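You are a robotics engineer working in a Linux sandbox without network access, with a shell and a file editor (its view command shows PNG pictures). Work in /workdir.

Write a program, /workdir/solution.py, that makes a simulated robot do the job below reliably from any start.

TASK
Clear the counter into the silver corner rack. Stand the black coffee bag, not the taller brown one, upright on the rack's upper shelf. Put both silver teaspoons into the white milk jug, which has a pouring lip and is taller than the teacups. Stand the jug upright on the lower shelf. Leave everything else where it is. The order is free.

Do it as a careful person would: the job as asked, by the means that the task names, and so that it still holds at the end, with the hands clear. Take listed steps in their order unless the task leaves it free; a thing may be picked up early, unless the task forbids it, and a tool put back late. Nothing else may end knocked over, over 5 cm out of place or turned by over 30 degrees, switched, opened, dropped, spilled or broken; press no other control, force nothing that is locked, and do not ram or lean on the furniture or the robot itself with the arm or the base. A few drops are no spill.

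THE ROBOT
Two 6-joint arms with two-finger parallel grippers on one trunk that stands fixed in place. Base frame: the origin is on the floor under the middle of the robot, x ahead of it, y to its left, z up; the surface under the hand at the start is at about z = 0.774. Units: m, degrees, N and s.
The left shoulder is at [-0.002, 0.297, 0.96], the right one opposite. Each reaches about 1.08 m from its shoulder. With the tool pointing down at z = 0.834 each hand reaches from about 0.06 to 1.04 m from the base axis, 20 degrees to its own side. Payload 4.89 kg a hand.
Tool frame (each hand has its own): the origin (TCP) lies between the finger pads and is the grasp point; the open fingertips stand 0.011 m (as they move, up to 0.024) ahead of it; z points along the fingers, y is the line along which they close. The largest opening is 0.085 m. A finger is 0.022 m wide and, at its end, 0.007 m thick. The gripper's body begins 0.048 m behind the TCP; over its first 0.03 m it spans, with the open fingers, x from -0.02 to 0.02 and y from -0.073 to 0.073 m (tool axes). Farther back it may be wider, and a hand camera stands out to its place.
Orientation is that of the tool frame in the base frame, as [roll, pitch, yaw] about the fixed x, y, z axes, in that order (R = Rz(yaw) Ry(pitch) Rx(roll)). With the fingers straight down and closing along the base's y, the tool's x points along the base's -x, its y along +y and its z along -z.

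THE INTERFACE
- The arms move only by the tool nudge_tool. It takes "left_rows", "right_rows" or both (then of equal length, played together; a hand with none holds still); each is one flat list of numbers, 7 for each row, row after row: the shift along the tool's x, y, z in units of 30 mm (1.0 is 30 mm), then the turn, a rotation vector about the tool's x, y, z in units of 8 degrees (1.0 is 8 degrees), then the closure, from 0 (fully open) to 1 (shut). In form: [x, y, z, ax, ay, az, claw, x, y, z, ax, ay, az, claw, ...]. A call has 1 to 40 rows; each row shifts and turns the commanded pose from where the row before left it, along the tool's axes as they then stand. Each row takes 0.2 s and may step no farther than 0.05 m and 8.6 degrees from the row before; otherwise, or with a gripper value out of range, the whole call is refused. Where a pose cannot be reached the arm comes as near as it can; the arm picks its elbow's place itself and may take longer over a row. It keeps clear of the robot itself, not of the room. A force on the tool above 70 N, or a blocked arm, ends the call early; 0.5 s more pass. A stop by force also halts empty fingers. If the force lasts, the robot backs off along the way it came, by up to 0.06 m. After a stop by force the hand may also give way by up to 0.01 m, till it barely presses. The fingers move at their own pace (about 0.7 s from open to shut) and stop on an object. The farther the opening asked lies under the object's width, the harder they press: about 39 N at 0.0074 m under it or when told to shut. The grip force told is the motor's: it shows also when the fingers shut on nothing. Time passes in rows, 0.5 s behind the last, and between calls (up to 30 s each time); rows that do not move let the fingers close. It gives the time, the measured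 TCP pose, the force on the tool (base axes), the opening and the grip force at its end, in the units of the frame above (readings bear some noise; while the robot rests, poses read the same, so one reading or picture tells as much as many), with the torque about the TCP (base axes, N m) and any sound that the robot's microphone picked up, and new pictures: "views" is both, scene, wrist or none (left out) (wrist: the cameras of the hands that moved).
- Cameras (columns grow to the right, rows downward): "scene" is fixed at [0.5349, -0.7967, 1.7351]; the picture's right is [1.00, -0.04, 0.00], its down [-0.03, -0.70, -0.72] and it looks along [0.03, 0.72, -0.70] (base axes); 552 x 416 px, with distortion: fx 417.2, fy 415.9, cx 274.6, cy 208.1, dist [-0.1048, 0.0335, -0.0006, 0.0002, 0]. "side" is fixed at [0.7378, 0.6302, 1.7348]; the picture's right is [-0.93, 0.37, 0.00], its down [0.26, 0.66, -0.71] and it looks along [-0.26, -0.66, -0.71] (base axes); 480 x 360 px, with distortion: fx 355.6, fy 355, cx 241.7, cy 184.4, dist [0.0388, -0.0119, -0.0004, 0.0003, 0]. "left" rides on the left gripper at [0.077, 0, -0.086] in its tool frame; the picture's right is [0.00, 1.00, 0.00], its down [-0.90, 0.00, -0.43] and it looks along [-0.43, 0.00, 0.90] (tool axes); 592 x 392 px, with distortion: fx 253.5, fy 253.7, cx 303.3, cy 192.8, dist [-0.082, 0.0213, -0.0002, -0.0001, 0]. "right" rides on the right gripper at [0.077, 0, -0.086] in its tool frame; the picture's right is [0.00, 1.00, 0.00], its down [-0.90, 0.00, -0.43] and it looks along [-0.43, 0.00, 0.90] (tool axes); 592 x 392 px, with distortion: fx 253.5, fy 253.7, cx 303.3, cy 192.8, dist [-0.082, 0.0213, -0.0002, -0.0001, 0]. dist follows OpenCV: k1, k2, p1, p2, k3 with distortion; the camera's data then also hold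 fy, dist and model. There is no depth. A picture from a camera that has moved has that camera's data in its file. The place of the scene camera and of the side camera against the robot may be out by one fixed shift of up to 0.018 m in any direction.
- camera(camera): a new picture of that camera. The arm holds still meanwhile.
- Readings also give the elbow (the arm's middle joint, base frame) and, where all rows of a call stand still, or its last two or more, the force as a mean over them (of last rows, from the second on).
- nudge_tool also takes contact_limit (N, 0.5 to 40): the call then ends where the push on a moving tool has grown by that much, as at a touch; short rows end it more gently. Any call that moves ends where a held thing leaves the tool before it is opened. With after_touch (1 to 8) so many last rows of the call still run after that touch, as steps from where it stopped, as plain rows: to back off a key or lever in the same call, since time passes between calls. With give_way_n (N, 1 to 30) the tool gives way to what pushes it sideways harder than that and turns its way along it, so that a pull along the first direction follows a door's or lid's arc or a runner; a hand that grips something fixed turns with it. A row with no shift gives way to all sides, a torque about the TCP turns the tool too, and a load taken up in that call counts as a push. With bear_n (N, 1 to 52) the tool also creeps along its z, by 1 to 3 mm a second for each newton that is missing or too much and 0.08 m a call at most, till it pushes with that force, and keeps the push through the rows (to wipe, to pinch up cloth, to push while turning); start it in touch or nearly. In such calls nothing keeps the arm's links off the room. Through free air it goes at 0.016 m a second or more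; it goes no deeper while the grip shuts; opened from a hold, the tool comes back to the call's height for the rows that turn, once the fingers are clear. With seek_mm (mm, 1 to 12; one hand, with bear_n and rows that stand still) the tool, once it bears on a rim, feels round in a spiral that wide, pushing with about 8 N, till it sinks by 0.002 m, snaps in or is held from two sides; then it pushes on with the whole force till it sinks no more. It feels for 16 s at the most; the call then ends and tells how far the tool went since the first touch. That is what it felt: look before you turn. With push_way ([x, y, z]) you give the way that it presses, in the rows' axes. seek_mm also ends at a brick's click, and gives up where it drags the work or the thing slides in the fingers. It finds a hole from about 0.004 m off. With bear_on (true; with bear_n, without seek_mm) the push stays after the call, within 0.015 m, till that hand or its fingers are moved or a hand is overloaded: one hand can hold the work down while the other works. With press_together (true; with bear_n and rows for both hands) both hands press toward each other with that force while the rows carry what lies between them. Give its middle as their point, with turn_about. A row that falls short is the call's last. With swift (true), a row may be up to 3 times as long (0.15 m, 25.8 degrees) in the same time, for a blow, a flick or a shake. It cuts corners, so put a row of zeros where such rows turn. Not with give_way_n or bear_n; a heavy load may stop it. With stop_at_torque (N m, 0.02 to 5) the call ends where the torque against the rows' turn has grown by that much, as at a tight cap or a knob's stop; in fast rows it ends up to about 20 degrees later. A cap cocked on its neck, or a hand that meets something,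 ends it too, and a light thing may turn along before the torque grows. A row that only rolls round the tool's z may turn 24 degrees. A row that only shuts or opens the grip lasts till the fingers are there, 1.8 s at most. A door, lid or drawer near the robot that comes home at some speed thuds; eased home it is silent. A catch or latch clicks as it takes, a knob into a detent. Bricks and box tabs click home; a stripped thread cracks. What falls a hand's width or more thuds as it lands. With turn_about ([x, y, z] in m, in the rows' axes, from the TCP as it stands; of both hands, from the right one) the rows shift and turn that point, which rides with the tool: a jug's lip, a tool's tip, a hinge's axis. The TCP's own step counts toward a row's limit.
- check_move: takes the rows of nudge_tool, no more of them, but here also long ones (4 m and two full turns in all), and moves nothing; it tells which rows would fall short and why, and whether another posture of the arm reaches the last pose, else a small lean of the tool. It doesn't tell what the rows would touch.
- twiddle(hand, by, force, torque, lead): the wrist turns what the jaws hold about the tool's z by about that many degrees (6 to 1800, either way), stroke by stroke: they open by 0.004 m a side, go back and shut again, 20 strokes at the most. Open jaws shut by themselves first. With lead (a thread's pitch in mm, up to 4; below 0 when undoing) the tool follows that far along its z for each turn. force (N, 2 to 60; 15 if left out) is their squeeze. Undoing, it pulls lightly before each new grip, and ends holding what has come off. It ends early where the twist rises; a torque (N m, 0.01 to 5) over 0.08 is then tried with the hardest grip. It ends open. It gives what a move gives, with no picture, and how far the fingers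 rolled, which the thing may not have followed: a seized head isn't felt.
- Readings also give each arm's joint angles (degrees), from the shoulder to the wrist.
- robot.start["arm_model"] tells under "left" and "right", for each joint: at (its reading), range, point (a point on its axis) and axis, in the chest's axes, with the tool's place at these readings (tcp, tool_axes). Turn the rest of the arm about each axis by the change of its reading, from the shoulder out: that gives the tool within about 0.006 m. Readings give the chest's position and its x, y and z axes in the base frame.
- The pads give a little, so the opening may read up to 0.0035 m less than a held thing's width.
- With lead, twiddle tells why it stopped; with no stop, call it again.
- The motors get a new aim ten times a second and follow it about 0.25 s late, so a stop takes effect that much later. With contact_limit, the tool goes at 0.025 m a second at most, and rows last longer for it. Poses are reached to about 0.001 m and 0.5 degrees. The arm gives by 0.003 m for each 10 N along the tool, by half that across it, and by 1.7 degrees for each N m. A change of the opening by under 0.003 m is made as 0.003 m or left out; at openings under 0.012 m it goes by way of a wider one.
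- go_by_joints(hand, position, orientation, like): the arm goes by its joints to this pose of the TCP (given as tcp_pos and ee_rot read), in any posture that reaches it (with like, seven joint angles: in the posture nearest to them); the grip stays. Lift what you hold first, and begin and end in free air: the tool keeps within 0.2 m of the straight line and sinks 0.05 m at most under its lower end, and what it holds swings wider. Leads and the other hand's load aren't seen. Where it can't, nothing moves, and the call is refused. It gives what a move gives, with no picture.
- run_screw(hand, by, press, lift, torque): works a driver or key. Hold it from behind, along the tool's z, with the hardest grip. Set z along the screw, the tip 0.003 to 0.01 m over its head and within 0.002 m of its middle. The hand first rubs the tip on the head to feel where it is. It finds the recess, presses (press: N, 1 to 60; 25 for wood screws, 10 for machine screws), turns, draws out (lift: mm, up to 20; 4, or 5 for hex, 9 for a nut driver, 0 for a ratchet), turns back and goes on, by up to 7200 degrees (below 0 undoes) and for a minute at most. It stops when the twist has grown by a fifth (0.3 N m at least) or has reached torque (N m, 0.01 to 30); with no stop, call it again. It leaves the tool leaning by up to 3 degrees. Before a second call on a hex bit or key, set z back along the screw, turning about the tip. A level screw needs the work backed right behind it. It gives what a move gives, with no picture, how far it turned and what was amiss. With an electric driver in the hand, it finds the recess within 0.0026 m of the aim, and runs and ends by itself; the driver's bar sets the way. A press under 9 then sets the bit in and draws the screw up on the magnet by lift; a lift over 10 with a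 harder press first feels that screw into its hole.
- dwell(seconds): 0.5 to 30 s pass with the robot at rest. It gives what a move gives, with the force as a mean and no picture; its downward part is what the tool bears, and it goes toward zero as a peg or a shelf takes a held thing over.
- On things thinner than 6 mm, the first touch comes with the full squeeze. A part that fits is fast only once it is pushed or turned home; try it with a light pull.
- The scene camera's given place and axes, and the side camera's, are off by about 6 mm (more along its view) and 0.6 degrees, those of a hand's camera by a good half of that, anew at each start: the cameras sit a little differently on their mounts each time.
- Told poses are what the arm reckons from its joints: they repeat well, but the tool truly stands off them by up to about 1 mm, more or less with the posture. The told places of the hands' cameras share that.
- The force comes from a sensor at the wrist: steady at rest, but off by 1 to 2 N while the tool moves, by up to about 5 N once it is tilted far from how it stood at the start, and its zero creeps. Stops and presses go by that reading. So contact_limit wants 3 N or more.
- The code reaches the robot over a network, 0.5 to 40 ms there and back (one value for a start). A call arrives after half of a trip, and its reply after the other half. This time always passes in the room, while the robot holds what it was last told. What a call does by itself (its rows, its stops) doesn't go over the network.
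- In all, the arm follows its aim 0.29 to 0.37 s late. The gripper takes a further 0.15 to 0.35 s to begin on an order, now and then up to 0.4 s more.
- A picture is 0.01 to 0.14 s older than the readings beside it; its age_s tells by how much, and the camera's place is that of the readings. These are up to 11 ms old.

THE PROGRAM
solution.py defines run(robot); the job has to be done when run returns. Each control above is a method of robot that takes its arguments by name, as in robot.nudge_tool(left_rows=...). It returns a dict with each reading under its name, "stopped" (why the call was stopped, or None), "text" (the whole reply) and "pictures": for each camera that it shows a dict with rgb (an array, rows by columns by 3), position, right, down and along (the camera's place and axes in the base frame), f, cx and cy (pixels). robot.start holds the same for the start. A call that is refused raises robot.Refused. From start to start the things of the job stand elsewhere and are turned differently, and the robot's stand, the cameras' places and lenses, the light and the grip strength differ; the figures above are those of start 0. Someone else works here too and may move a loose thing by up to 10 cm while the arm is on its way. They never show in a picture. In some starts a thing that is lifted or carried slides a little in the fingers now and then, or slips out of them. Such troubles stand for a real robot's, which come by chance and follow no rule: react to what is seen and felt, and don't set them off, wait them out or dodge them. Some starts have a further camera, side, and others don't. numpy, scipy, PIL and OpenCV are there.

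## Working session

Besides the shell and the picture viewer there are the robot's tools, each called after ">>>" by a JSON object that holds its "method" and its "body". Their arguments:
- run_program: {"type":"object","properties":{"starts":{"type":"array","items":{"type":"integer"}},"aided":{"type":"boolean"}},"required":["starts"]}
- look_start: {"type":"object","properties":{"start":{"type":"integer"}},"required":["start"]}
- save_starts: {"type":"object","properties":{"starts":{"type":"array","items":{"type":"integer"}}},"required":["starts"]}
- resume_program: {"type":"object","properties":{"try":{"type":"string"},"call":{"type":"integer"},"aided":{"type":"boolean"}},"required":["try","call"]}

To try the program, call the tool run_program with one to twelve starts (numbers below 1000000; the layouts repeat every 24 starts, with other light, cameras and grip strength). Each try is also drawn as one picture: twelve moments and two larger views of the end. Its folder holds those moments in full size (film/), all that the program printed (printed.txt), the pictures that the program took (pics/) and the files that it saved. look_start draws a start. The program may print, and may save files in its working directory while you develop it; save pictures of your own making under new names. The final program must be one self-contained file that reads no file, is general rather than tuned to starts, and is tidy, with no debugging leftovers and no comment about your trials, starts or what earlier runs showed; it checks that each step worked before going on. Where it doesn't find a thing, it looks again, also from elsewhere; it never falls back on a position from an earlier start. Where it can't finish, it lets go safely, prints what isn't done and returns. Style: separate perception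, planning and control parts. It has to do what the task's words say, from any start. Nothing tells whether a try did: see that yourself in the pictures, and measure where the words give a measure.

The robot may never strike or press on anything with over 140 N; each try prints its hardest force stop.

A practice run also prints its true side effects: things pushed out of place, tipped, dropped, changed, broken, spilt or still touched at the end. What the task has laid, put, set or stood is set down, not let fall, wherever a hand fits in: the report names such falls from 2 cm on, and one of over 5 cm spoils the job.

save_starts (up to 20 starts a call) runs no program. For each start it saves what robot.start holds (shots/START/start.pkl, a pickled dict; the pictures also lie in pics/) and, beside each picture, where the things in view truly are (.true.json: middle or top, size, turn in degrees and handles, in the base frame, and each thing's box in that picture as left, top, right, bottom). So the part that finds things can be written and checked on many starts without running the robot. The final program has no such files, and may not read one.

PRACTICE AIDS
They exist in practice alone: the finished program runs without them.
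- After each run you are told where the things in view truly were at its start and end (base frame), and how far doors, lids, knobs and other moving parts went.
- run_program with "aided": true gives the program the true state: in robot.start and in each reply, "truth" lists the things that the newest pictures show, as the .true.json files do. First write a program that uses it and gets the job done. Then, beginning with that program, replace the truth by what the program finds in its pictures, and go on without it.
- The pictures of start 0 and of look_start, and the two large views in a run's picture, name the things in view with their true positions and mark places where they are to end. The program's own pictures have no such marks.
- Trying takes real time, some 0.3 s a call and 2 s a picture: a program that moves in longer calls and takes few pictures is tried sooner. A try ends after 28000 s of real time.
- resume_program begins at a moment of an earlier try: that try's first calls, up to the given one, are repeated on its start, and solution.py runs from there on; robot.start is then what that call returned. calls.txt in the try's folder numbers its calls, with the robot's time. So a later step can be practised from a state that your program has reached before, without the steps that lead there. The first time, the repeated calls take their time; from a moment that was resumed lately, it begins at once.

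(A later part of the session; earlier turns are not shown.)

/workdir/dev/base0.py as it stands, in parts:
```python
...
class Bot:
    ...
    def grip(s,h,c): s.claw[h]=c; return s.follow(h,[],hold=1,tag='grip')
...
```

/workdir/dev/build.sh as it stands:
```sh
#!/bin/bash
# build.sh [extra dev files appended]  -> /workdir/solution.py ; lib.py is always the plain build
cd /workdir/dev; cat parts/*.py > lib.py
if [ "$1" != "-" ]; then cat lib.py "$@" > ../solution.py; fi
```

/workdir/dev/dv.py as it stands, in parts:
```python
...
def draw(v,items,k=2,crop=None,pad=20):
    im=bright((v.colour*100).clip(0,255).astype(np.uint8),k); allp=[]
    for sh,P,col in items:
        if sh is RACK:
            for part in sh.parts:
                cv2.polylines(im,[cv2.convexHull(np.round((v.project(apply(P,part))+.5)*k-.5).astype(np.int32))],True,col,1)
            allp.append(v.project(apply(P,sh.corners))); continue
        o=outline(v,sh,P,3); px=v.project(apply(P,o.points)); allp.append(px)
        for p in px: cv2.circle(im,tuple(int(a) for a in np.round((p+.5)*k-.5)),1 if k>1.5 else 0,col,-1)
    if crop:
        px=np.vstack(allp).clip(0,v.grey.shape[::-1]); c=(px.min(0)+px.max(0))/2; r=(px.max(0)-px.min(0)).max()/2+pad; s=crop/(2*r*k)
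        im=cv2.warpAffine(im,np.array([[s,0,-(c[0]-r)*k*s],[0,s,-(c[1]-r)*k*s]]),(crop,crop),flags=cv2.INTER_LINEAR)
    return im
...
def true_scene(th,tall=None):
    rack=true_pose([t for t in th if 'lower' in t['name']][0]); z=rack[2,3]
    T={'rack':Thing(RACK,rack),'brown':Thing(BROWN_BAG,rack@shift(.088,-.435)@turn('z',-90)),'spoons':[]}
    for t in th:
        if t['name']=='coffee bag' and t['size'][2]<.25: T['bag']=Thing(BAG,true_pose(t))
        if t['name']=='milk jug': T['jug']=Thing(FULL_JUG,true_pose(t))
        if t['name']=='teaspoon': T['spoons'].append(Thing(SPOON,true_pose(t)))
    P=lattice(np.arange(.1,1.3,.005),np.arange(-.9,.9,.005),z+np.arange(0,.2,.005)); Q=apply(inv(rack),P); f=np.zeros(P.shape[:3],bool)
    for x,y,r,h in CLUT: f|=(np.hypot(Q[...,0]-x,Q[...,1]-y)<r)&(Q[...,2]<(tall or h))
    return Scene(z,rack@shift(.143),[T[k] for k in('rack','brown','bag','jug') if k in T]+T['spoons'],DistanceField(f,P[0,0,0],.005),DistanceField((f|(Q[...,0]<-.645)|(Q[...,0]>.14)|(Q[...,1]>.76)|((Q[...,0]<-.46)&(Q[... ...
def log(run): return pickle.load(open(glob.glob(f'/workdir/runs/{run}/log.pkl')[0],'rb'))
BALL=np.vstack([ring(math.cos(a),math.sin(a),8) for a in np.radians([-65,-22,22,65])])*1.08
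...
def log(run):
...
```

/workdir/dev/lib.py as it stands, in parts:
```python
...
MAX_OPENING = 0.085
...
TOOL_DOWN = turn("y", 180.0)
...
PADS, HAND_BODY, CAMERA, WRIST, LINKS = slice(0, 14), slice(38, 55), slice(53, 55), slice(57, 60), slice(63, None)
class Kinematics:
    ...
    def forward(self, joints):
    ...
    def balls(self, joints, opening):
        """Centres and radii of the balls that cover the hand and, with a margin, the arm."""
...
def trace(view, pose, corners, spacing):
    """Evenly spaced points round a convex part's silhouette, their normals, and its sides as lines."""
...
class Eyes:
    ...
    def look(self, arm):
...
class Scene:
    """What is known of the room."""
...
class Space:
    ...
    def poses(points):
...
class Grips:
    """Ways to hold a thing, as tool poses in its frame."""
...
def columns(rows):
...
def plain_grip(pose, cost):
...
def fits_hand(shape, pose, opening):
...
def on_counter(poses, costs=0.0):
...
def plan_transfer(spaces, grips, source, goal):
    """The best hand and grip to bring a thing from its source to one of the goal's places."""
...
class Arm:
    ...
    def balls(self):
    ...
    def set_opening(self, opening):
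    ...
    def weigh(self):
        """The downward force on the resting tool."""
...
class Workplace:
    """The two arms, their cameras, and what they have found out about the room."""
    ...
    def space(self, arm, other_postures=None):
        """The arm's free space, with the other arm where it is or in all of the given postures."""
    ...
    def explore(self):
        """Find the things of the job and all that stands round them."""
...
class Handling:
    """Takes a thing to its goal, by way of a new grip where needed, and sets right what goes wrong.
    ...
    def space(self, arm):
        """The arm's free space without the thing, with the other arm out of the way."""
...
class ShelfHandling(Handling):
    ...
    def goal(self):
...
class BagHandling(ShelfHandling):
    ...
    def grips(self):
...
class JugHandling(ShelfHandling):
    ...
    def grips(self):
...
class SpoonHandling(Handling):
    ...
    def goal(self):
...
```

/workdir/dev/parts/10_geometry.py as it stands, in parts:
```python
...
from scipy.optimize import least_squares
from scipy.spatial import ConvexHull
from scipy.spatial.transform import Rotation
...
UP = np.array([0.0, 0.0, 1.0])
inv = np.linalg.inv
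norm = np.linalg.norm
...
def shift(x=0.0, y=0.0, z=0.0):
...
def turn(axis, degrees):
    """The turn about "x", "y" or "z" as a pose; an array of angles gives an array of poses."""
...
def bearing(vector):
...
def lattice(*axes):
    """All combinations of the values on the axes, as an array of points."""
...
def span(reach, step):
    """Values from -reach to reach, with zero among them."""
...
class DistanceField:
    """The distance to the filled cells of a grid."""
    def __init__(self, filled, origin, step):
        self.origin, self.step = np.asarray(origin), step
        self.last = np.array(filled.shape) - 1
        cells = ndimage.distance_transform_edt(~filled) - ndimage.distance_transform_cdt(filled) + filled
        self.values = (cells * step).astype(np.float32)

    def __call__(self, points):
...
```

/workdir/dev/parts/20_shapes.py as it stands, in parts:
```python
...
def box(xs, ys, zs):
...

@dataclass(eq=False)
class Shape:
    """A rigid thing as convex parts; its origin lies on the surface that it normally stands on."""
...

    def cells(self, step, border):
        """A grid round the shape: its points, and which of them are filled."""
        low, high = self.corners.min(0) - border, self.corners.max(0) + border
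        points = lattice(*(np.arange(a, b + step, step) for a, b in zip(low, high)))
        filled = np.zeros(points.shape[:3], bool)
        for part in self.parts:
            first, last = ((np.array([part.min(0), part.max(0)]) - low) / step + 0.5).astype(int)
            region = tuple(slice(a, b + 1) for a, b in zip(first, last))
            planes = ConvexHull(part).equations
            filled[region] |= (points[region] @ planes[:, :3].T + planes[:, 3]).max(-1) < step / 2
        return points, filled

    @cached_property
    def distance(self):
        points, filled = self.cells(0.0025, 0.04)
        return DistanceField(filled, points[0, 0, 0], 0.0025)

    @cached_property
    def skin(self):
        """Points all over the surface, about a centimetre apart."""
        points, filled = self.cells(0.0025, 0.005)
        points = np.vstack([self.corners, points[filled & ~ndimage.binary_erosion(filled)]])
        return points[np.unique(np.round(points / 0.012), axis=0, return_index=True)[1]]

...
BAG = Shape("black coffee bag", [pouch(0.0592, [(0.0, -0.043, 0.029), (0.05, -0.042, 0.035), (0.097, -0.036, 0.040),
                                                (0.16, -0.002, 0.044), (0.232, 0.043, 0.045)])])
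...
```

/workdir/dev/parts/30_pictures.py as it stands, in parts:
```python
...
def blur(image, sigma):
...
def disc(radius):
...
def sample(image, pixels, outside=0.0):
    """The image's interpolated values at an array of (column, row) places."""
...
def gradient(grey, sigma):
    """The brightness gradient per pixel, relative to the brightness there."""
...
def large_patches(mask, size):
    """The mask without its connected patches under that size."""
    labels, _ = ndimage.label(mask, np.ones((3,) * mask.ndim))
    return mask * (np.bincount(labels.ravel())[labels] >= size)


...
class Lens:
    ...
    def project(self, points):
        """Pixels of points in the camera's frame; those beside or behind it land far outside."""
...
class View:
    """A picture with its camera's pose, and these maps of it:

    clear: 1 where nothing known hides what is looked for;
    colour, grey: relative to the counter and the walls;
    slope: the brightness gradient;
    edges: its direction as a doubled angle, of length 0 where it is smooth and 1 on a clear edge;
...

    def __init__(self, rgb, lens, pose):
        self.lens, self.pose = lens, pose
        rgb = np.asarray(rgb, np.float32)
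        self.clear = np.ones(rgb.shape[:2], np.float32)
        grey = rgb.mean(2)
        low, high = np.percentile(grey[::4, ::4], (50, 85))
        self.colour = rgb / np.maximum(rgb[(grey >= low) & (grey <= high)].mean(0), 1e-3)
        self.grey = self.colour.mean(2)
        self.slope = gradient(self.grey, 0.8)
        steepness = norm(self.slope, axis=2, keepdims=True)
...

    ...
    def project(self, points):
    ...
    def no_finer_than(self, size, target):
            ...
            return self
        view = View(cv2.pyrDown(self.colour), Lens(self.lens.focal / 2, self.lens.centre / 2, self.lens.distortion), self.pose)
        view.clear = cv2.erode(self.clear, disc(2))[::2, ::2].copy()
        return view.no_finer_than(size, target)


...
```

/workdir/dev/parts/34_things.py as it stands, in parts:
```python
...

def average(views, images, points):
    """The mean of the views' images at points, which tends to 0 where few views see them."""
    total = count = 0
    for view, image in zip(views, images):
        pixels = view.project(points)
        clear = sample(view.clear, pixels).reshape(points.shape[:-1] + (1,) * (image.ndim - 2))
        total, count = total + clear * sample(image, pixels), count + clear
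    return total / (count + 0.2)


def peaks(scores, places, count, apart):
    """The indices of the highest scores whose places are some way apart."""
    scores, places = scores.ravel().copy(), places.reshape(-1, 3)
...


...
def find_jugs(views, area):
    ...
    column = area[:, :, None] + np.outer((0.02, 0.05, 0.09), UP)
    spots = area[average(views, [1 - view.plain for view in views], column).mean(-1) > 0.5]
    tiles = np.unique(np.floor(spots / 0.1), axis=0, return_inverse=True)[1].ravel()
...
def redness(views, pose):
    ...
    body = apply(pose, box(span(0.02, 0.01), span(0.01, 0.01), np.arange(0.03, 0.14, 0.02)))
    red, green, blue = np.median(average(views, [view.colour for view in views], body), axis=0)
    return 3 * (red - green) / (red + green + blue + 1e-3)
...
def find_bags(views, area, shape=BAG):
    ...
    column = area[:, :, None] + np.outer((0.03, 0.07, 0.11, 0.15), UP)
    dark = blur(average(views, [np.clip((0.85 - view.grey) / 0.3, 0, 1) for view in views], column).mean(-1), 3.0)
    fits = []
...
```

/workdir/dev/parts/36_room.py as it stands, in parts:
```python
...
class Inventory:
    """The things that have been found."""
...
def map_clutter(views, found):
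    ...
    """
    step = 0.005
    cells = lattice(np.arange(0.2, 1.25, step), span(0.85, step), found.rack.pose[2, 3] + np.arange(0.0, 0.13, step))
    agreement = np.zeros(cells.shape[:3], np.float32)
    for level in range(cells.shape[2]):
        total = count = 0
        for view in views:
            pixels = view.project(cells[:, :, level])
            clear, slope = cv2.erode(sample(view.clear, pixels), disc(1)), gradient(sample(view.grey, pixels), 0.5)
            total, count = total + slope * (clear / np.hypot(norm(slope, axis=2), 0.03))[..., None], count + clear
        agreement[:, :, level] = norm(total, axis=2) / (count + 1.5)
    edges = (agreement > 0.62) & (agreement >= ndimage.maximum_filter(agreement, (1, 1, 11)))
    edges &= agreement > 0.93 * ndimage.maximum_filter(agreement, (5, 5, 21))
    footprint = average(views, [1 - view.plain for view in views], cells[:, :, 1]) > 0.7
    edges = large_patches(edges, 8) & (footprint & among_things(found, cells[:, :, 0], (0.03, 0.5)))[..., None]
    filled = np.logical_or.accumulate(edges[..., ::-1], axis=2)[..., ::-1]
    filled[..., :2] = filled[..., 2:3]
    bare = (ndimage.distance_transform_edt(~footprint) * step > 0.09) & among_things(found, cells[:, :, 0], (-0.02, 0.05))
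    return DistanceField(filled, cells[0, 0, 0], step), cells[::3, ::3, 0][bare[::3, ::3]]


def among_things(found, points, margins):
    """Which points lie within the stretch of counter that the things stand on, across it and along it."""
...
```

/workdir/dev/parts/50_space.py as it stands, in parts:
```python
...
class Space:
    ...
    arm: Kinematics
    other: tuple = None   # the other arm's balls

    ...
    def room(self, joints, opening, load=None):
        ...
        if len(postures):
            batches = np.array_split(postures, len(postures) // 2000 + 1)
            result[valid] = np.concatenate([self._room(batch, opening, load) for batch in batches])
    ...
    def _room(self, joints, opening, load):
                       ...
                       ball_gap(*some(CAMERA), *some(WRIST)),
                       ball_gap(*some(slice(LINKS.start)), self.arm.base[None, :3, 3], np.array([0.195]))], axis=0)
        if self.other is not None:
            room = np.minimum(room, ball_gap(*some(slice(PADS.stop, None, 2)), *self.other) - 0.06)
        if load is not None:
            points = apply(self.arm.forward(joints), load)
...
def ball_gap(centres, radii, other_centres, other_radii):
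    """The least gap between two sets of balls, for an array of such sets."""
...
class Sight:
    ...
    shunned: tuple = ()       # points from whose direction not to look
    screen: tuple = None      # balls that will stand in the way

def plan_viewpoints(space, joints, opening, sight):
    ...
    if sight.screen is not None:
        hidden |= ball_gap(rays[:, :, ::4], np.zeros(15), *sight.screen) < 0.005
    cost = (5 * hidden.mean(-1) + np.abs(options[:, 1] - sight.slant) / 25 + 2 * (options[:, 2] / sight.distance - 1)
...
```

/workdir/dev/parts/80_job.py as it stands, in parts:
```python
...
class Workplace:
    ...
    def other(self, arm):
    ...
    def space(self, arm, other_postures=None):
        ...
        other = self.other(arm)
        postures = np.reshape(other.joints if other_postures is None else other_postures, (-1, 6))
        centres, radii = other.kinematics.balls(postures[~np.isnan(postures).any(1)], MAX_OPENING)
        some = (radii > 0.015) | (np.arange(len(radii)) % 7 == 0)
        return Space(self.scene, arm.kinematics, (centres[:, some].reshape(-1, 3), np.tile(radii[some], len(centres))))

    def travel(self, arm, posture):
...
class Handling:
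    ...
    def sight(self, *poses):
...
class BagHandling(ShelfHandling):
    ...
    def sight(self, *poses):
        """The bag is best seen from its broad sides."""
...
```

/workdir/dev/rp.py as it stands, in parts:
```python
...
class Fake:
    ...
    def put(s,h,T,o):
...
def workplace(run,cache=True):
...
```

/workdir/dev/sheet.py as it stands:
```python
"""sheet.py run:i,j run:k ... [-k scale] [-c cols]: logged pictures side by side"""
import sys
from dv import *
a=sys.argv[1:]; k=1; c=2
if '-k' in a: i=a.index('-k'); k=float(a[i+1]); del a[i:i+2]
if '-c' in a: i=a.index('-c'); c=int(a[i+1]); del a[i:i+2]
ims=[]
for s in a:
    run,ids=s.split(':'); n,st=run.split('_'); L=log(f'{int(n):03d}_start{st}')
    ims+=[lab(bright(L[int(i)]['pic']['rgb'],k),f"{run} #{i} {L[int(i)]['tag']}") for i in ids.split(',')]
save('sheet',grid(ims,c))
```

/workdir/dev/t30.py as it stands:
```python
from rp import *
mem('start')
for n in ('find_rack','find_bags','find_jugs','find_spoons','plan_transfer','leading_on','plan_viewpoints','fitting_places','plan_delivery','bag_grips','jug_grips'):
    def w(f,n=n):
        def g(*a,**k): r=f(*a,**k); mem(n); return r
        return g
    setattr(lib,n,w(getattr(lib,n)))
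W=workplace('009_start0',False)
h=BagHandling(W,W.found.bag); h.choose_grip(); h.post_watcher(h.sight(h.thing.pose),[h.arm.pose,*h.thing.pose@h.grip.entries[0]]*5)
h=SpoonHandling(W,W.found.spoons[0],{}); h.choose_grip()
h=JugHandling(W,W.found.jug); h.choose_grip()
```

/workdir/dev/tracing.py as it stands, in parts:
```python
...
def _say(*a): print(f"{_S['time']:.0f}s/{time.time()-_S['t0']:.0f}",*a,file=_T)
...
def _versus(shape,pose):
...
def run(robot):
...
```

View /workdir/view/a.png

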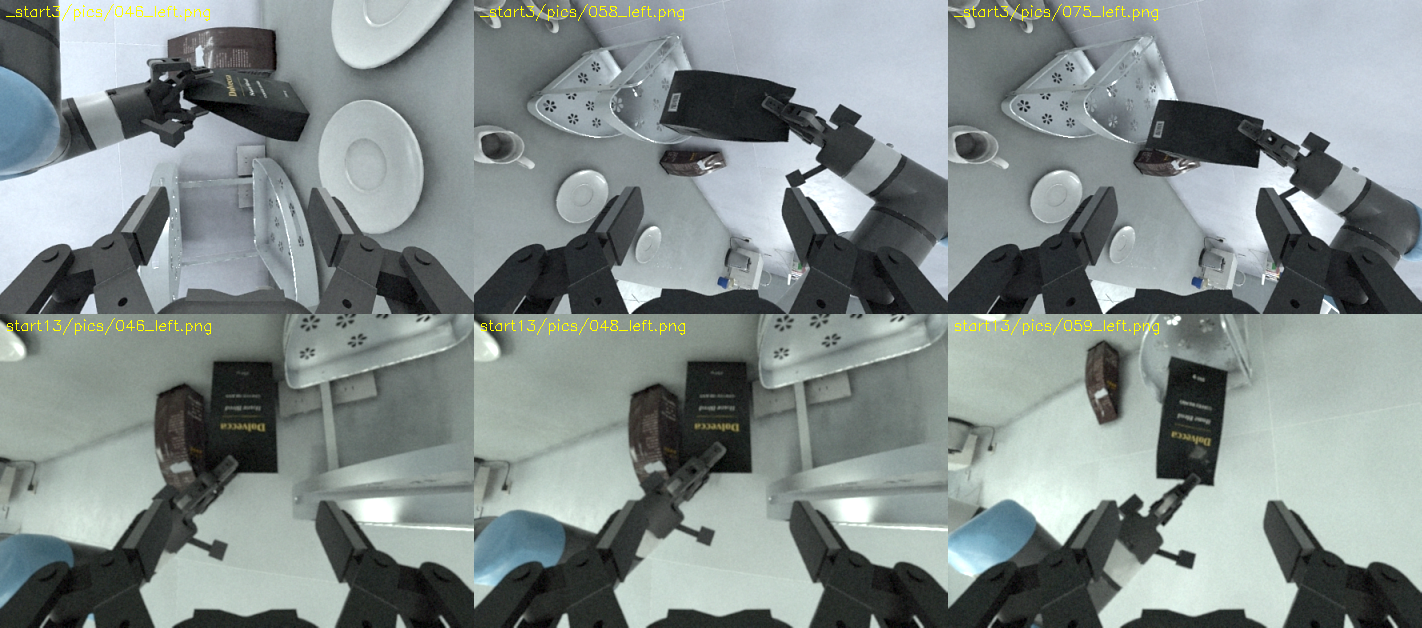

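```bash
cd /workdir/dev
sed -n 1,44p parts/32_cameras.py; python3 - <<'E'
import re
def sub(f,a,b,c=1):
    s=open('parts/'+f).read(); assert a in s,(f,a); open('parts/'+f,'w').write(s.replace(a,b,c))
sub('20_shapes.py','''    def cells(self, step, border):
        """A grid round the shape: its points, and which of them are filled."""
        low, high''','''    def cells(self, border):
        """A grid round the shape: which cells are filled, the first one's place, and their size."""
        step = max(0.0025, np.ptp(self.corners, axis=0).min() / 60)
        low, high''')
sub('20_shapes.py','''        return points, filled
''','''        return filled, low, step
''')
sub('20_shapes.py','''        points, filled = self.cells(0.0025, 0.04)
        return DistanceField(filled, points[0, 0, 0], 0.0025)
''','''        return DistanceField(*self.cells(0.04))
''')
sub('20_shapes.py','''        points, filled = self.cells(0.0025, 0.005)
        points = np.vstack([self.corners, points[filled & ~ndimage.binary_erosion(filled)]])
''','''        filled, low, step = self.cells(0.005)
        points = np.vstack([self.corners, low + step * np.argwhere(filled & ~ndimage.binary_erosion(filled))])
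''')
sub('50_space.py','len(postures) // 2000 + 1','len(postures) // 200 + 1')
sub('50_space.py','''                       ball_gap(*some(slice(LINKS.start)), self.arm.base[None, :3, 3], np.array([0.195]))], axis=0)
        if self.other is not None:
            room = np.minimum(room, ball_gap(*some(slice(PADS.stop, None, 2)), *self.other) - 0.06)
''','''                       ball_gap(*some(slice(LINKS.start)), self.arm.base[None, :3, 3], np.array([0.195]))], axis=0)
        if self.other is not None:
            room = np.minimum(room, (self.other.distance(centres[:, PADS.stop::2]) - radii[PADS.stop::2]).min(1) - 0.06)
''')
sub('50_space.py','''@dataclass
class Space:''','''class Sweep:
    """The room that an arm takes up in some postures."""

    def __init__(self, arm, postures):
        postures = np.reshape(postures, (-1, 6))
        centres, radii = arm.balls(postures[~np.isnan(postures).any(1)], MAX_OPENING)
        sizes = np.ceil(radii / 0.02) * 0.02
        self.trees = {size: KDTree(centres[:, sizes == size].reshape(-1, 3)) for size in np.unique(sizes)}

    def distance(self, points):
        return np.min([tree.query(points, distance_upper_bound=0.3)[0] - size for size, tree in self.trees.items()], axis=0)


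@dataclass
class Space:''')
sub('50_space.py',"    other: tuple = None   # the other arm's balls","    other: Sweep = None")
sub('50_space.py',"    screen: tuple = None      # balls that will stand in the way","    screen: Sweep = None      # what will come to stand in the way")
sub('50_space.py',"hidden |= ball_gap(rays[:, :, ::4], np.zeros(15), *sight.screen) < 0.005","hidden |= sight.screen.distance(rays[:, :, ::4]).min(-1) < 0.0")
sub('10_geometry.py','import ConvexHull','import ConvexHull, KDTree')
sub('80_job.py','''        postures = np.reshape(other.joints if other_postures is None else other_postures, (-1, 6))
        centres, radii = other.kinematics.balls(postures[~np.isnan(postures).any(1)], MAX_OPENING)
        some = (radii > 0.015) | (np.arange(len(radii)) % 7 == 0)
        return Space(self.scene, arm.kinematics, (centres[:, some].reshape(-1, 3), np.tile(radii[some], len(centres))))
''','''        return Space(self.scene, arm.kinematics, Sweep(other.kinematics, other.joints if other_postures is None else other_postures))
''')
sub('30_pictures.py','''    colour, grey: relative to the counter and the walls;''','''    grey: the brightness relative to the counter and the walls, whose colour is white;''')
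sub('30_pictures.py','''        self.lens, self.pose = lens, pose
        rgb = np.asarray(rgb, np.float32)
''','''        self.rgb, self.lens, self.pose = np.asarray(rgb), lens, pose
        rgb = np.float32(rgb)
''')
sub('30_pictures.py','''        self.colour = rgb / np.maximum(rgb[(grey >= low) & (grey <= high)].mean(0), 1e-3)
        self.grey = self.colour.mean(2)
''','''        self.white = np.maximum(rgb[(grey >= low) & (grey <= high)].mean(0), 1e-3)
        self.grey = (rgb / self.white).mean(2)
''')
sub('30_pictures.py','''        view = View(cv2.pyrDown(self.colour), Lens(self.lens.focal / 2, self.lens.centre / 2, self.lens.distortion), self.pose)
''','''        lens = replace(self.lens, focal=self.lens.focal / 2, centre=self.lens.centre / 2)
        view = View(cv2.pyrDown(np.float32(self.rgb)), lens, self.pose)
''')
sub('34_things.py','[view.colour for view in views]','(view.rgb / view.white for view in views)')
sub('34_things.py','[1 - view.plain for view in views]','(1 - view.plain for view in views)')
sub('36_room.py','[1 - view.plain for view in views]','(1 - view.plain for view in views)')
sub('34_things.py','[np.clip((0.85 - view.grey) / 0.3, 0, 1) for view in views]','(np.clip((0.85 - view.grey) / 0.3, 0, 1) for view in views)')
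E
cat > ed.py <<'E'
def sub(f,a,b,c=1):
    p=f if '/' in f else '/workdir/dev/parts/'+f
    s=open(p).read(); assert a in s,(f,a); open(p,'w').write(s.replace(a,b,c))
def between(f,a,b,new):
    """replace from the start of a up to (not including) b; b=None: to the end"""
    p=f if '/' in f else '/workdir/dev/parts/'+f
    s=open(p).read(); i=s.index(a); j=len(s) if b is None else s.index(b,i+len(a)); open(p,'w').write(s[:i]+new+s[j:])
E
sed -i 's/v.colour\*100/v.rgb\/v.white*100/' dv.py; ./build.sh -; export OMP_NUM_THREADS=1; python3 t30.py
```

```text
# =============================================================================
# Perception: the hand cameras' mounts and the rack
# =============================================================================

# Straight stretches of the open gripper's outline as its own camera sees it (one half, tool frame).
GRIPPER_EDGES = np.array([
    [(11.0, -46.38, 7.61), (11.0, -41.57, 7.36)], [(5.12, -42.5, 10.6), (-8.8, -42.5, 10.07)],
    [(-10.08, -42.5, 8.07), (-10.3, -42.5, -23.07)], [(7.66, -55.61, -21.69), (7.56, -55.59, -2.05)],
    [(17.34, -28.03, -50.81), (17.47, -19.82, -60.4)], [(10.83, -13.39, -48.7), (10.62, -6.92, -48.67)],
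    [(10.76, -5.45, -49.33), (10.78, -0.21, -50.7)], [(8.46, -18.95, -51.24), (8.72, -15.9, -50.11)],
    [(8.33, -22.72, -54.19), (8.53, -20.58, -52.32)], [(7.72, -64.61, -33.02), (8.13, -59.6, -31.52)],
    [(12.68, -71.34, -57.12), (12.74, -72.92, -44.03)], [(12.56, -68.83, -34.79), (13.22, -62.28, -35.79)],
    [(12.79, -55.67, -33.6), (12.59, -53.91, -29.71)]]) / 1000
MOUNT_SPREAD = np.array([0.003, 0.003, 0.003, 0.25, 0.25, 0.25])
ROUGH_COUNTER_HEIGHT = 0.774
FLOWER_RADIUS = 0.0145


def find_mount(pictures):
    """A hand camera's true pose in the tool frame, from pictures of its open gripper."""
    view = View(np.mean([picture["rgb"] for picture in pictures], axis=0), Lens.of(pictures[0]), HAND_CAMERA)
    stretches = np.vstack([GRIPPER_EDGES, GRIPPER_EDGES[:, ::-1] * (1, -1, 1)])
    points = np.linspace(stretches[:, 0], stretches[:, 1], 8, axis=1)
    normals = unit(np.gradient(view.project(points), axis=1))[..., ::-1] * (1, -1)
    edges = Outline(points.reshape(-1, 3), normals.reshape(-1, 2))

    def seeming(values):
        return twist(values * MOUNT_SPREAD)

    offsets, few = lattice(*[span(0.012, 0.0012)] * 3).reshape(-1, 1, 3), edges[::3]
    rise = (sample(blur(view.slope, 1.5), view.project(few.points + offsets)) * few.normals).sum(-1)
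    values = np.r_[offsets[np.clip(rise, 0, 0.1).sum(1).argmax(), 0], 0, 0, 0] / MOUNT_SPREAD
    for reach in (5, 4, 3, 2, 2, 2):
        matrix, pull = edge_equations(view, seeming, values, edges, 1, reach)
        values = values + np.linalg.solve(matrix + 0.5 * np.eye(6), pull - 0.5 * values)
    return inv(seeming(values)) @ HAND_CAMERA


def flower_match(patch, step):
    """How much each place of a straightened patch looks like one of the rack's dark flowers."""
    radius = norm(lattice(*[span(0.023, step)] * 2), axis=-1)
    flower = blur(((radius > 0.003) & (radius < FLOWER_RADIUS)).astype(np.float32), 0.0025 / step)
    flower = (flower.mean() - flower) / flower.std() / flower.size
[start peak 91 now 91 MB, cpu 0]
[calib peak 239 now 147 MB, cpu 1]
[views peak 245 now 245 MB, cpu 1]
[find_rack peak 258 now 258 MB, cpu 3]
[find_bags peak 372 now 283 MB, cpu 7]
[find_bags peak 390 now 258 MB, cpu 10]
[find_jugs peak 391 now 287 MB, cpu 15]
[find_spoons peak 391 now 258 MB, cpu 18]
[inv peak 391 now 258 MB, cpu 18]
[clutter peak 415 now 348 MB, cpu 20]
[bag_grips peak 415 now 349 MB, cpu 20]
[fitting_places peak 415 now 349 MB, cpu 20]
[plan_transfer peak 415 now 349 MB, cpu 20]
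[plan_viewpoints peak 415 now 349 MB, cpu 20]
[plan_transfer peak 415 now 350 MB, cpu 21]
[leading_on peak 415 now 350 MB, cpu 21]
[plan_transfer peak 415 now 350 MB, cpu 22]
[jug_grips peak 415 now 350 MB, cpu 22]
[fitting_places peak 415 now 350 MB, cpu 22]
[plan_transfer peak 415 now 350 MB, cpu 22]
```

```bash
cd /workdir/dev && python3 - <<'E'
from ed import *
sub('32_cameras.py','''    offsets, few = lattice(*[span(0.012, 0.0012)] * 3).reshape(-1, 1, 3), edges[::3]
    rise = (sample(blur(view.slope, 1.5), view.project(few.points + offsets)) * few.normals).sum(-1)
''','''    offsets, few, slope = lattice(*[span(0.012, 0.0012)] * 3).reshape(-1, 1, 3), edges[::3], blur(view.slope, 1.5)
    rise = np.vstack([(sample(slope, view.project(few.points + some)) * few.normals).sum(-1) for some in np.array_split(offsets, 10)])
''')
sub('20_shapes.py','''        points = lattice(*(np.arange(a, b + step, step) for a, b in zip(low, high)))
        filled = np.zeros(points.shape[:3], bool)
        for part in self.parts:
            first, last = ((np.array([part.min(0), part.max(0)]) - low) / step + 0.5).astype(int)
            region = tuple(slice(a, b + 1) for a, b in zip(first, last))
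            planes = ConvexHull(part).equations
            filled[region] |= (points[region] @ planes[:, :3].T + planes[:, 3]).max(-1) < step / 2
''','''        filled = np.zeros(((high - low) / step + 2).astype(int), bool)
        for part in self.parts:
            first, last = ((np.array([part.min(0), part.max(0)]) - low) / step + 0.5).astype(int)
            cells = box(*map(np.arange, first, last + 1))
            for plane in ConvexHull(part).equations:
                cells = cells[(low + step * cells) @ plane[:3] + plane[3] < step / 2]
            filled[tuple(cells.T)] = True
''')
between('34_things.py','def average(','def peaks(','''def average(views, images, points):
    """The mean of the views' images at points, which tends to 0 where few views see them."""
    total = count = 0
    batches = np.array_split(points, points.size // 100000 + 1)
    for view, image in zip(views, images):
        pixels = np.concatenate([np.float32(view.project(batch)) for batch in batches])
        clear = sample(view.clear, pixels).reshape(points.shape[:-1] + (1,) * (image.ndim - 2))
        total, count = total + clear * sample(image, pixels), count + clear
    return total / (count + 0.2)


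''')
sub('10_geometry.py','''        cells = ndimage.distance_transform_edt(~filled) - ndimage.distance_transform_cdt(filled) + filled
        self.values = (cells * step).astype(np.float32)
''','''        levels = np.arange(filled.shape[2], dtype=np.float32)
        sideways = np.dstack([cv2.distanceTransform(np.uint8(~layer), cv2.DIST_L2, 5) for layer in np.moveaxis(filled, 2, 0)])
        self.values = np.dstack([np.hypot(sideways, levels - level).min(2) for level in levels])
        self.values[filled] = 1 - ndimage.distance_transform_cdt(filled)[filled]
        self.values *= step
''')
between('36_room.py','    step = 0.005\n    cells','def among_things','''    step = 0.005
    cells, heights = lattice(np.arange(0.2, 1.25, step), span(0.85, step), [found.rack.pose[2, 3]])[:, :, 0], np.arange(0, 0.13, step)
    agreement = np.zeros(cells.shape[:2] + heights.shape, np.float32)
    for level, height in enumerate(heights):
        total = count = 0
        for view in views:
            pixels = view.project(cells + height * UP)
            clear, slope = cv2.erode(sample(view.clear, pixels), disc(1)), gradient(sample(view.grey, pixels), 0.5)
            total, count = total + slope * (clear / np.hypot(norm(slope, axis=2), 0.03))[..., None], count + clear
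        agreement[:, :, level] = norm(total, axis=2) / (count + 1.5)
    edges = (agreement > 0.62) & (agreement >= ndimage.maximum_filter(agreement, (1, 1, 11)))
    edges &= agreement > 0.93 * ndimage.maximum_filter(agreement, (5, 5, 21))
    footprint = average(views, (1 - view.plain for view in views), cells + step * UP) > 0.7
    edges = large_patches(edges, 8) & (footprint & among_things(found, cells, (0.03, 0.5)))[..., None]
    filled = np.logical_or.accumulate(edges[..., ::-1], axis=2)[..., ::-1]
    filled[..., :2] = filled[..., 2:3]
    bare = (ndimage.distance_transform_edt(~footprint) * step > 0.09) & among_things(found, cells, (-0.02, 0.05))
    return DistanceField(filled, cells[0, 0], step), cells[::3, ::3][bare[::3, ::3]]


''')
sub('30_pictures.py',"mask * (np.bincount(labels.ravel())[labels] >= size)","mask * (np.bincount(labels[labels > 0], minlength=1) >= size)[labels]")
between('/workdir/dev/dv.py',"    return Scene(z,rack@shift(.143)","def log(run)",'''    bad=(f|(Q[...,0]<-.645)|(Q[...,0]>.14)|(Q[...,1]>.76)|((Q[...,0]<-.46)&(Q[...,1]<-.44)))[:,:,0]; ok=ndimage.distance_transform_edt(~bad)*.005>.09
    return Scene(z,rack@shift(.143),[T[k] for k in('rack','brown','bag','jug') if k in T]+T['spoons'],DistanceField(f,P[0,0,0],.005),P[::3,::3,0][ok[::3,::3]]),T
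''')
E
./build.sh -; export OMP_NUM_THREADS=1; python3 t30.py | sed -n '2,10p;$p'
cat >> rp.py <<'E'
def true_workplace(n):
    R=Fake(n); W=Workplace(R); W.robot=R; W.scene,T=true_scene(R.th); W.found=Inventory(T['rack'],T['brown'],T.get('bag'),T.get('jug'),T['spoons'])
    for h,a in W.arms.items(): R.put(h,a.kinematics.forward(a.home),.085)
    for a in W.arms.values(): a.reading=dict(R.r)
    return W
E
cat > t31.py <<'E'
from rp import *
def body_grips():
    rows=[];P=[]
    for side,slant,lean,yaw,z,roll in itertools.product((1,-1),(30,38,45,55,65,75),(0,-14),(-12,0,12),(.12,),(0,180)):
        att=turn('z',yaw)@turn('x',lean)@turn('y',side*slant)@TOOL_DOWN@turn('z',roll)
        for d in np.arange(.046,0.0,-.003):
            pose=shift(side*(.0592-d),.009,z)@att
            if fits_hand(BAG,pose,.085): rows.append(plain_grip(pose,(.046-d)*60+abs(yaw)/12+(lean==0)*.3)); P.append((side,slant,lean,yaw,roll,round(d*1000))); break
    return Grips(*columns(rows),width=.04,opening=.085),P
G,P=body_grips(); print(len(P),sorted({(p[1],p[5]) for p in P if p[3]==0}))
for n in range(24):
    W=true_workplace(n)
    if not W.found.bag: print(n,'no bag'); continue
    h=BagHandling(W,W.found.bag); sp={k:h.space(a) for k,a in W.arms.items()}; L=inv(W.found.rack.pose)@h.thing.pose
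    t0=plan_transfer(sp,h.grips(),on_counter(h.thing.pose),h.goal())
    h.carried_shape=BAG; t=plan_transfer(sp,G,on_counter(h.thing.pose),h.goal())
    print(n,L[:2,3].round(2),round(bearing(L[:3,0])),'pinch',round(t0.cost,1),'body',t.hand,round(t.cost,1),t.hand and P[np.abs(G.poses-t.grip.poses[0]).sum((1,2)).argmin()])
E
python3 t31.py
```

```text
[calib peak 172 now 139 MB, cpu 1]
[views peak 246 now 246 MB, cpu 1]
[find_rack peak 257 now 246 MB, cpu 2]
[find_bags peak 268 now 256 MB, cpu 6]
[find_bags peak 278 now 269 MB, cpu 10]
[find_jugs peak 306 now 275 MB, cpu 15]
[find_spoons peak 312 now 278 MB, cpu 18]
[inv peak 312 now 278 MB, cpu 18]
[clutter peak 312 now 292 MB, cpu 20]
[plan_transfer peak 312 now 293 MB, cpu 24]
111 [(30, 7), (38, 1), (38, 4), (38, 7), (38, 13), (45, 13), (45, 16), (45, 19), (55, 10), (55, 28), (65, 31), (65, 34), (75, 37), (75, 40)]
0 [-0.05 -0.32] 27 pinch 4.9 body right 1.7 (-1, 55, -14, 0, 0, 28)
1 [ 0.09 -0.29] -90 pinch inf body None inf None
2 [-0.04 -0.45] -78 pinch inf body right 4.8 (-1, 45, 0, 0, 0, 13)
3 [-0.05 -0.27] 135 pinch 13.4 body right 1.9 (1, 55, -14, 0, 180, 28)
4 [ 0.01 -0.26] -176 pinch 2.2 body right 1.7 (1, 55, -14, 0, 180, 28)
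5 [-0.05 -0.29] -59 pinch 13.8 body right 3.6 (-1, 38, 0, 12, 180, 19)
6 [-0.04 -0.33] 3 pinch 2.8 body right 1.7 (-1, 55, -14, 0, 0, 28)
7 [-0.02 -0.25] 165 pinch 2.5 body right 1.7 (1, 65, -14, 0, 180, 34)
8 [ 0.04 -0.25] 134 pinch inf body right 5.2 (1, 55, -14, 12, 180, 25)
9 [-0.02 -0.3 ] 95 pinch 3.9 body right 3.3 (-1, 55, -14, 0, 0, 28)
10 [-0.01 -0.27] 21 pinch 3.8 body right 1.7 (-1, 55, -14, 0, 0, 28)
11 [ 0.06 -0.25] 56 pinch 2.8 body right 2.3 (-1, 55, -14, 0, 0, 28)
12 [ 0.01 -0.25] 53 pinch inf body right 1.6 (-1, 65, -14, 0, 0, 34)
13 [ 0.07 -0.25] 60 pinch 2.8 body right 3.3 (-1, 65, -14, -12, 0, 34)
14 [-0.03 -0.24] -175 pinch 2.1 body right 1.7 (1, 55, -14, 0, 180, 28)
15 [-0.04 -0.29] 168 pinch 2.5 body right 1.7 (1, 55, -14, 0, 180, 28)
16 [ 0.06 -0.25] 37 pinch 2.7 body right 1.8 (-1, 55, -14, 0, 0, 28)
17 [-0.03 -0.29] 168 pinch 2.0 body right 1.7 (1, 55, -14, 0, 180, 28)
18 [ 0.04 -0.28] 14 pinch 2.4 body right 1.7 (-1, 55, -14, 0, 0, 28)
19 [ 0.05 -0.23] -2 pinch inf body right 1.9 (-1, 55, -14, 0, 0, 28)
20 [ 0.03 -0.3 ] 165 pinch inf body right 1.7 (1, 55, -14, 0, 180, 28)
21 [-0.03 -0.35] -93 pinch 5.8 body right 5.8 (1, 38, 0, -12, 180, 19)
22 [ 0.06 -0.31] 22 pinch 3.3 body right 2.1 (-1, 65, -14, 0, 0, 34)
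23 [-0.04 -0.3 ] -101 pinch 2.5 body right 3.1 (1, 55, 0, 0, 180, 28)
```

```bash
cd /workdir/dev && cp -r parts parts_v1 && cat > x1.py <<'E'

def body_grips():
    rows=[]
    for side,slant,lean,yaw,z,roll in itertools.product((1,-1),(30,38,45,55,65,75),(0,-14),(-12,0,12),(.12,),(0,180)):
        att=turn('z',yaw)@turn('x',lean)@turn('y',side*slant)@TOOL_DOWN@turn('z',roll)
        for d in np.arange(.046,0.0,-.003):
            pose=shift(side*(.0592-d),.009,z)@att
            if fits_hand(BAG,pose,.085): rows.append(plain_grip(pose,(.046-d)*60+abs(yaw)/12+(lean==0)*.3)); break
    return Grips(*columns(rows),width=.04,opening=.085)
class X(BagHandling):
    carried_shape=BAG; WIDTHS=(.003,.08); TRIES=3; PLAY=(.005,.002,.005,3,6,3)
    def grips(s): return body_grips()
    def shut(s):
        a=s.arm; out=[]
        for o in np.arange(.066,.01,-.005):
            a.set_opening(o); f=a.reading[a.hand+'_grip_force']; out.append((round(o*1e3),round(a.opening*1e3),f))
            if f>s.F: break
        _say('   SHUT',out); s.place.eyes.look(s.watcher)
    def back_out(s):
        super().back_out()
        if s.hold is not None: s.arm.weigh(); s.place.eyes.look(s.watcher); _say('   lifted',s.arm.reading[s.arm.hand+'_grip_force'],_versus(BAG,s.arm.pose@inv(s.hold)))
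    def set_down(s,pose,way):
        _say('   carried',s.arm.reading[s.arm.hand+'_grip_force']); Handling.set_down(s,pose,way); s.arm.weigh(); s.place.eyes.look(s.watcher); _say('   set',_versus(BAG,pose))
def _run(robot):
    W=Workplace(robot); W.explore(); h=X(W,W.found.bag); h.F=20; h.run()
E
./build.sh tracing.py x1.py; cat > tr.sh <<'E'
#!/bin/bash
# tr.sh run start... : compact trace (section filter in $S: regex of the '==' line)
r=$(printf %03d $1); shift
for s in "$@"; do echo "--- $s"; awk -v S="${S:-.}" '/ == /{p=($0~S)} p' /workdir/runs/${r}_start$s/trace.txt | sed -E 's/^([0-9]+)s\/[0-9]+ +/\1 /; s/true-seen //; s/open //; s/stopped in row //; s/\((left|right) hand\): //; s/the force on the tool changed by as much as was asked; the ?c?/touch/; s/; the commanded pose is now the( measured o?)?//; s/array//; s/  +/ /g; s/\. / /g; s/\.\]/]/; s/\[ /[/g; s/ tilt (0|None)\/0//; s/track_//' | uniq | awk '/weigh/{printf "w%s@%s ", $3,substr($5,3); next} {print}' | grep -Ev "${X:-^$}" | cut -c1-${W:-300}; done
E
chmod +x tr.sh
```

```text
(no output)
```

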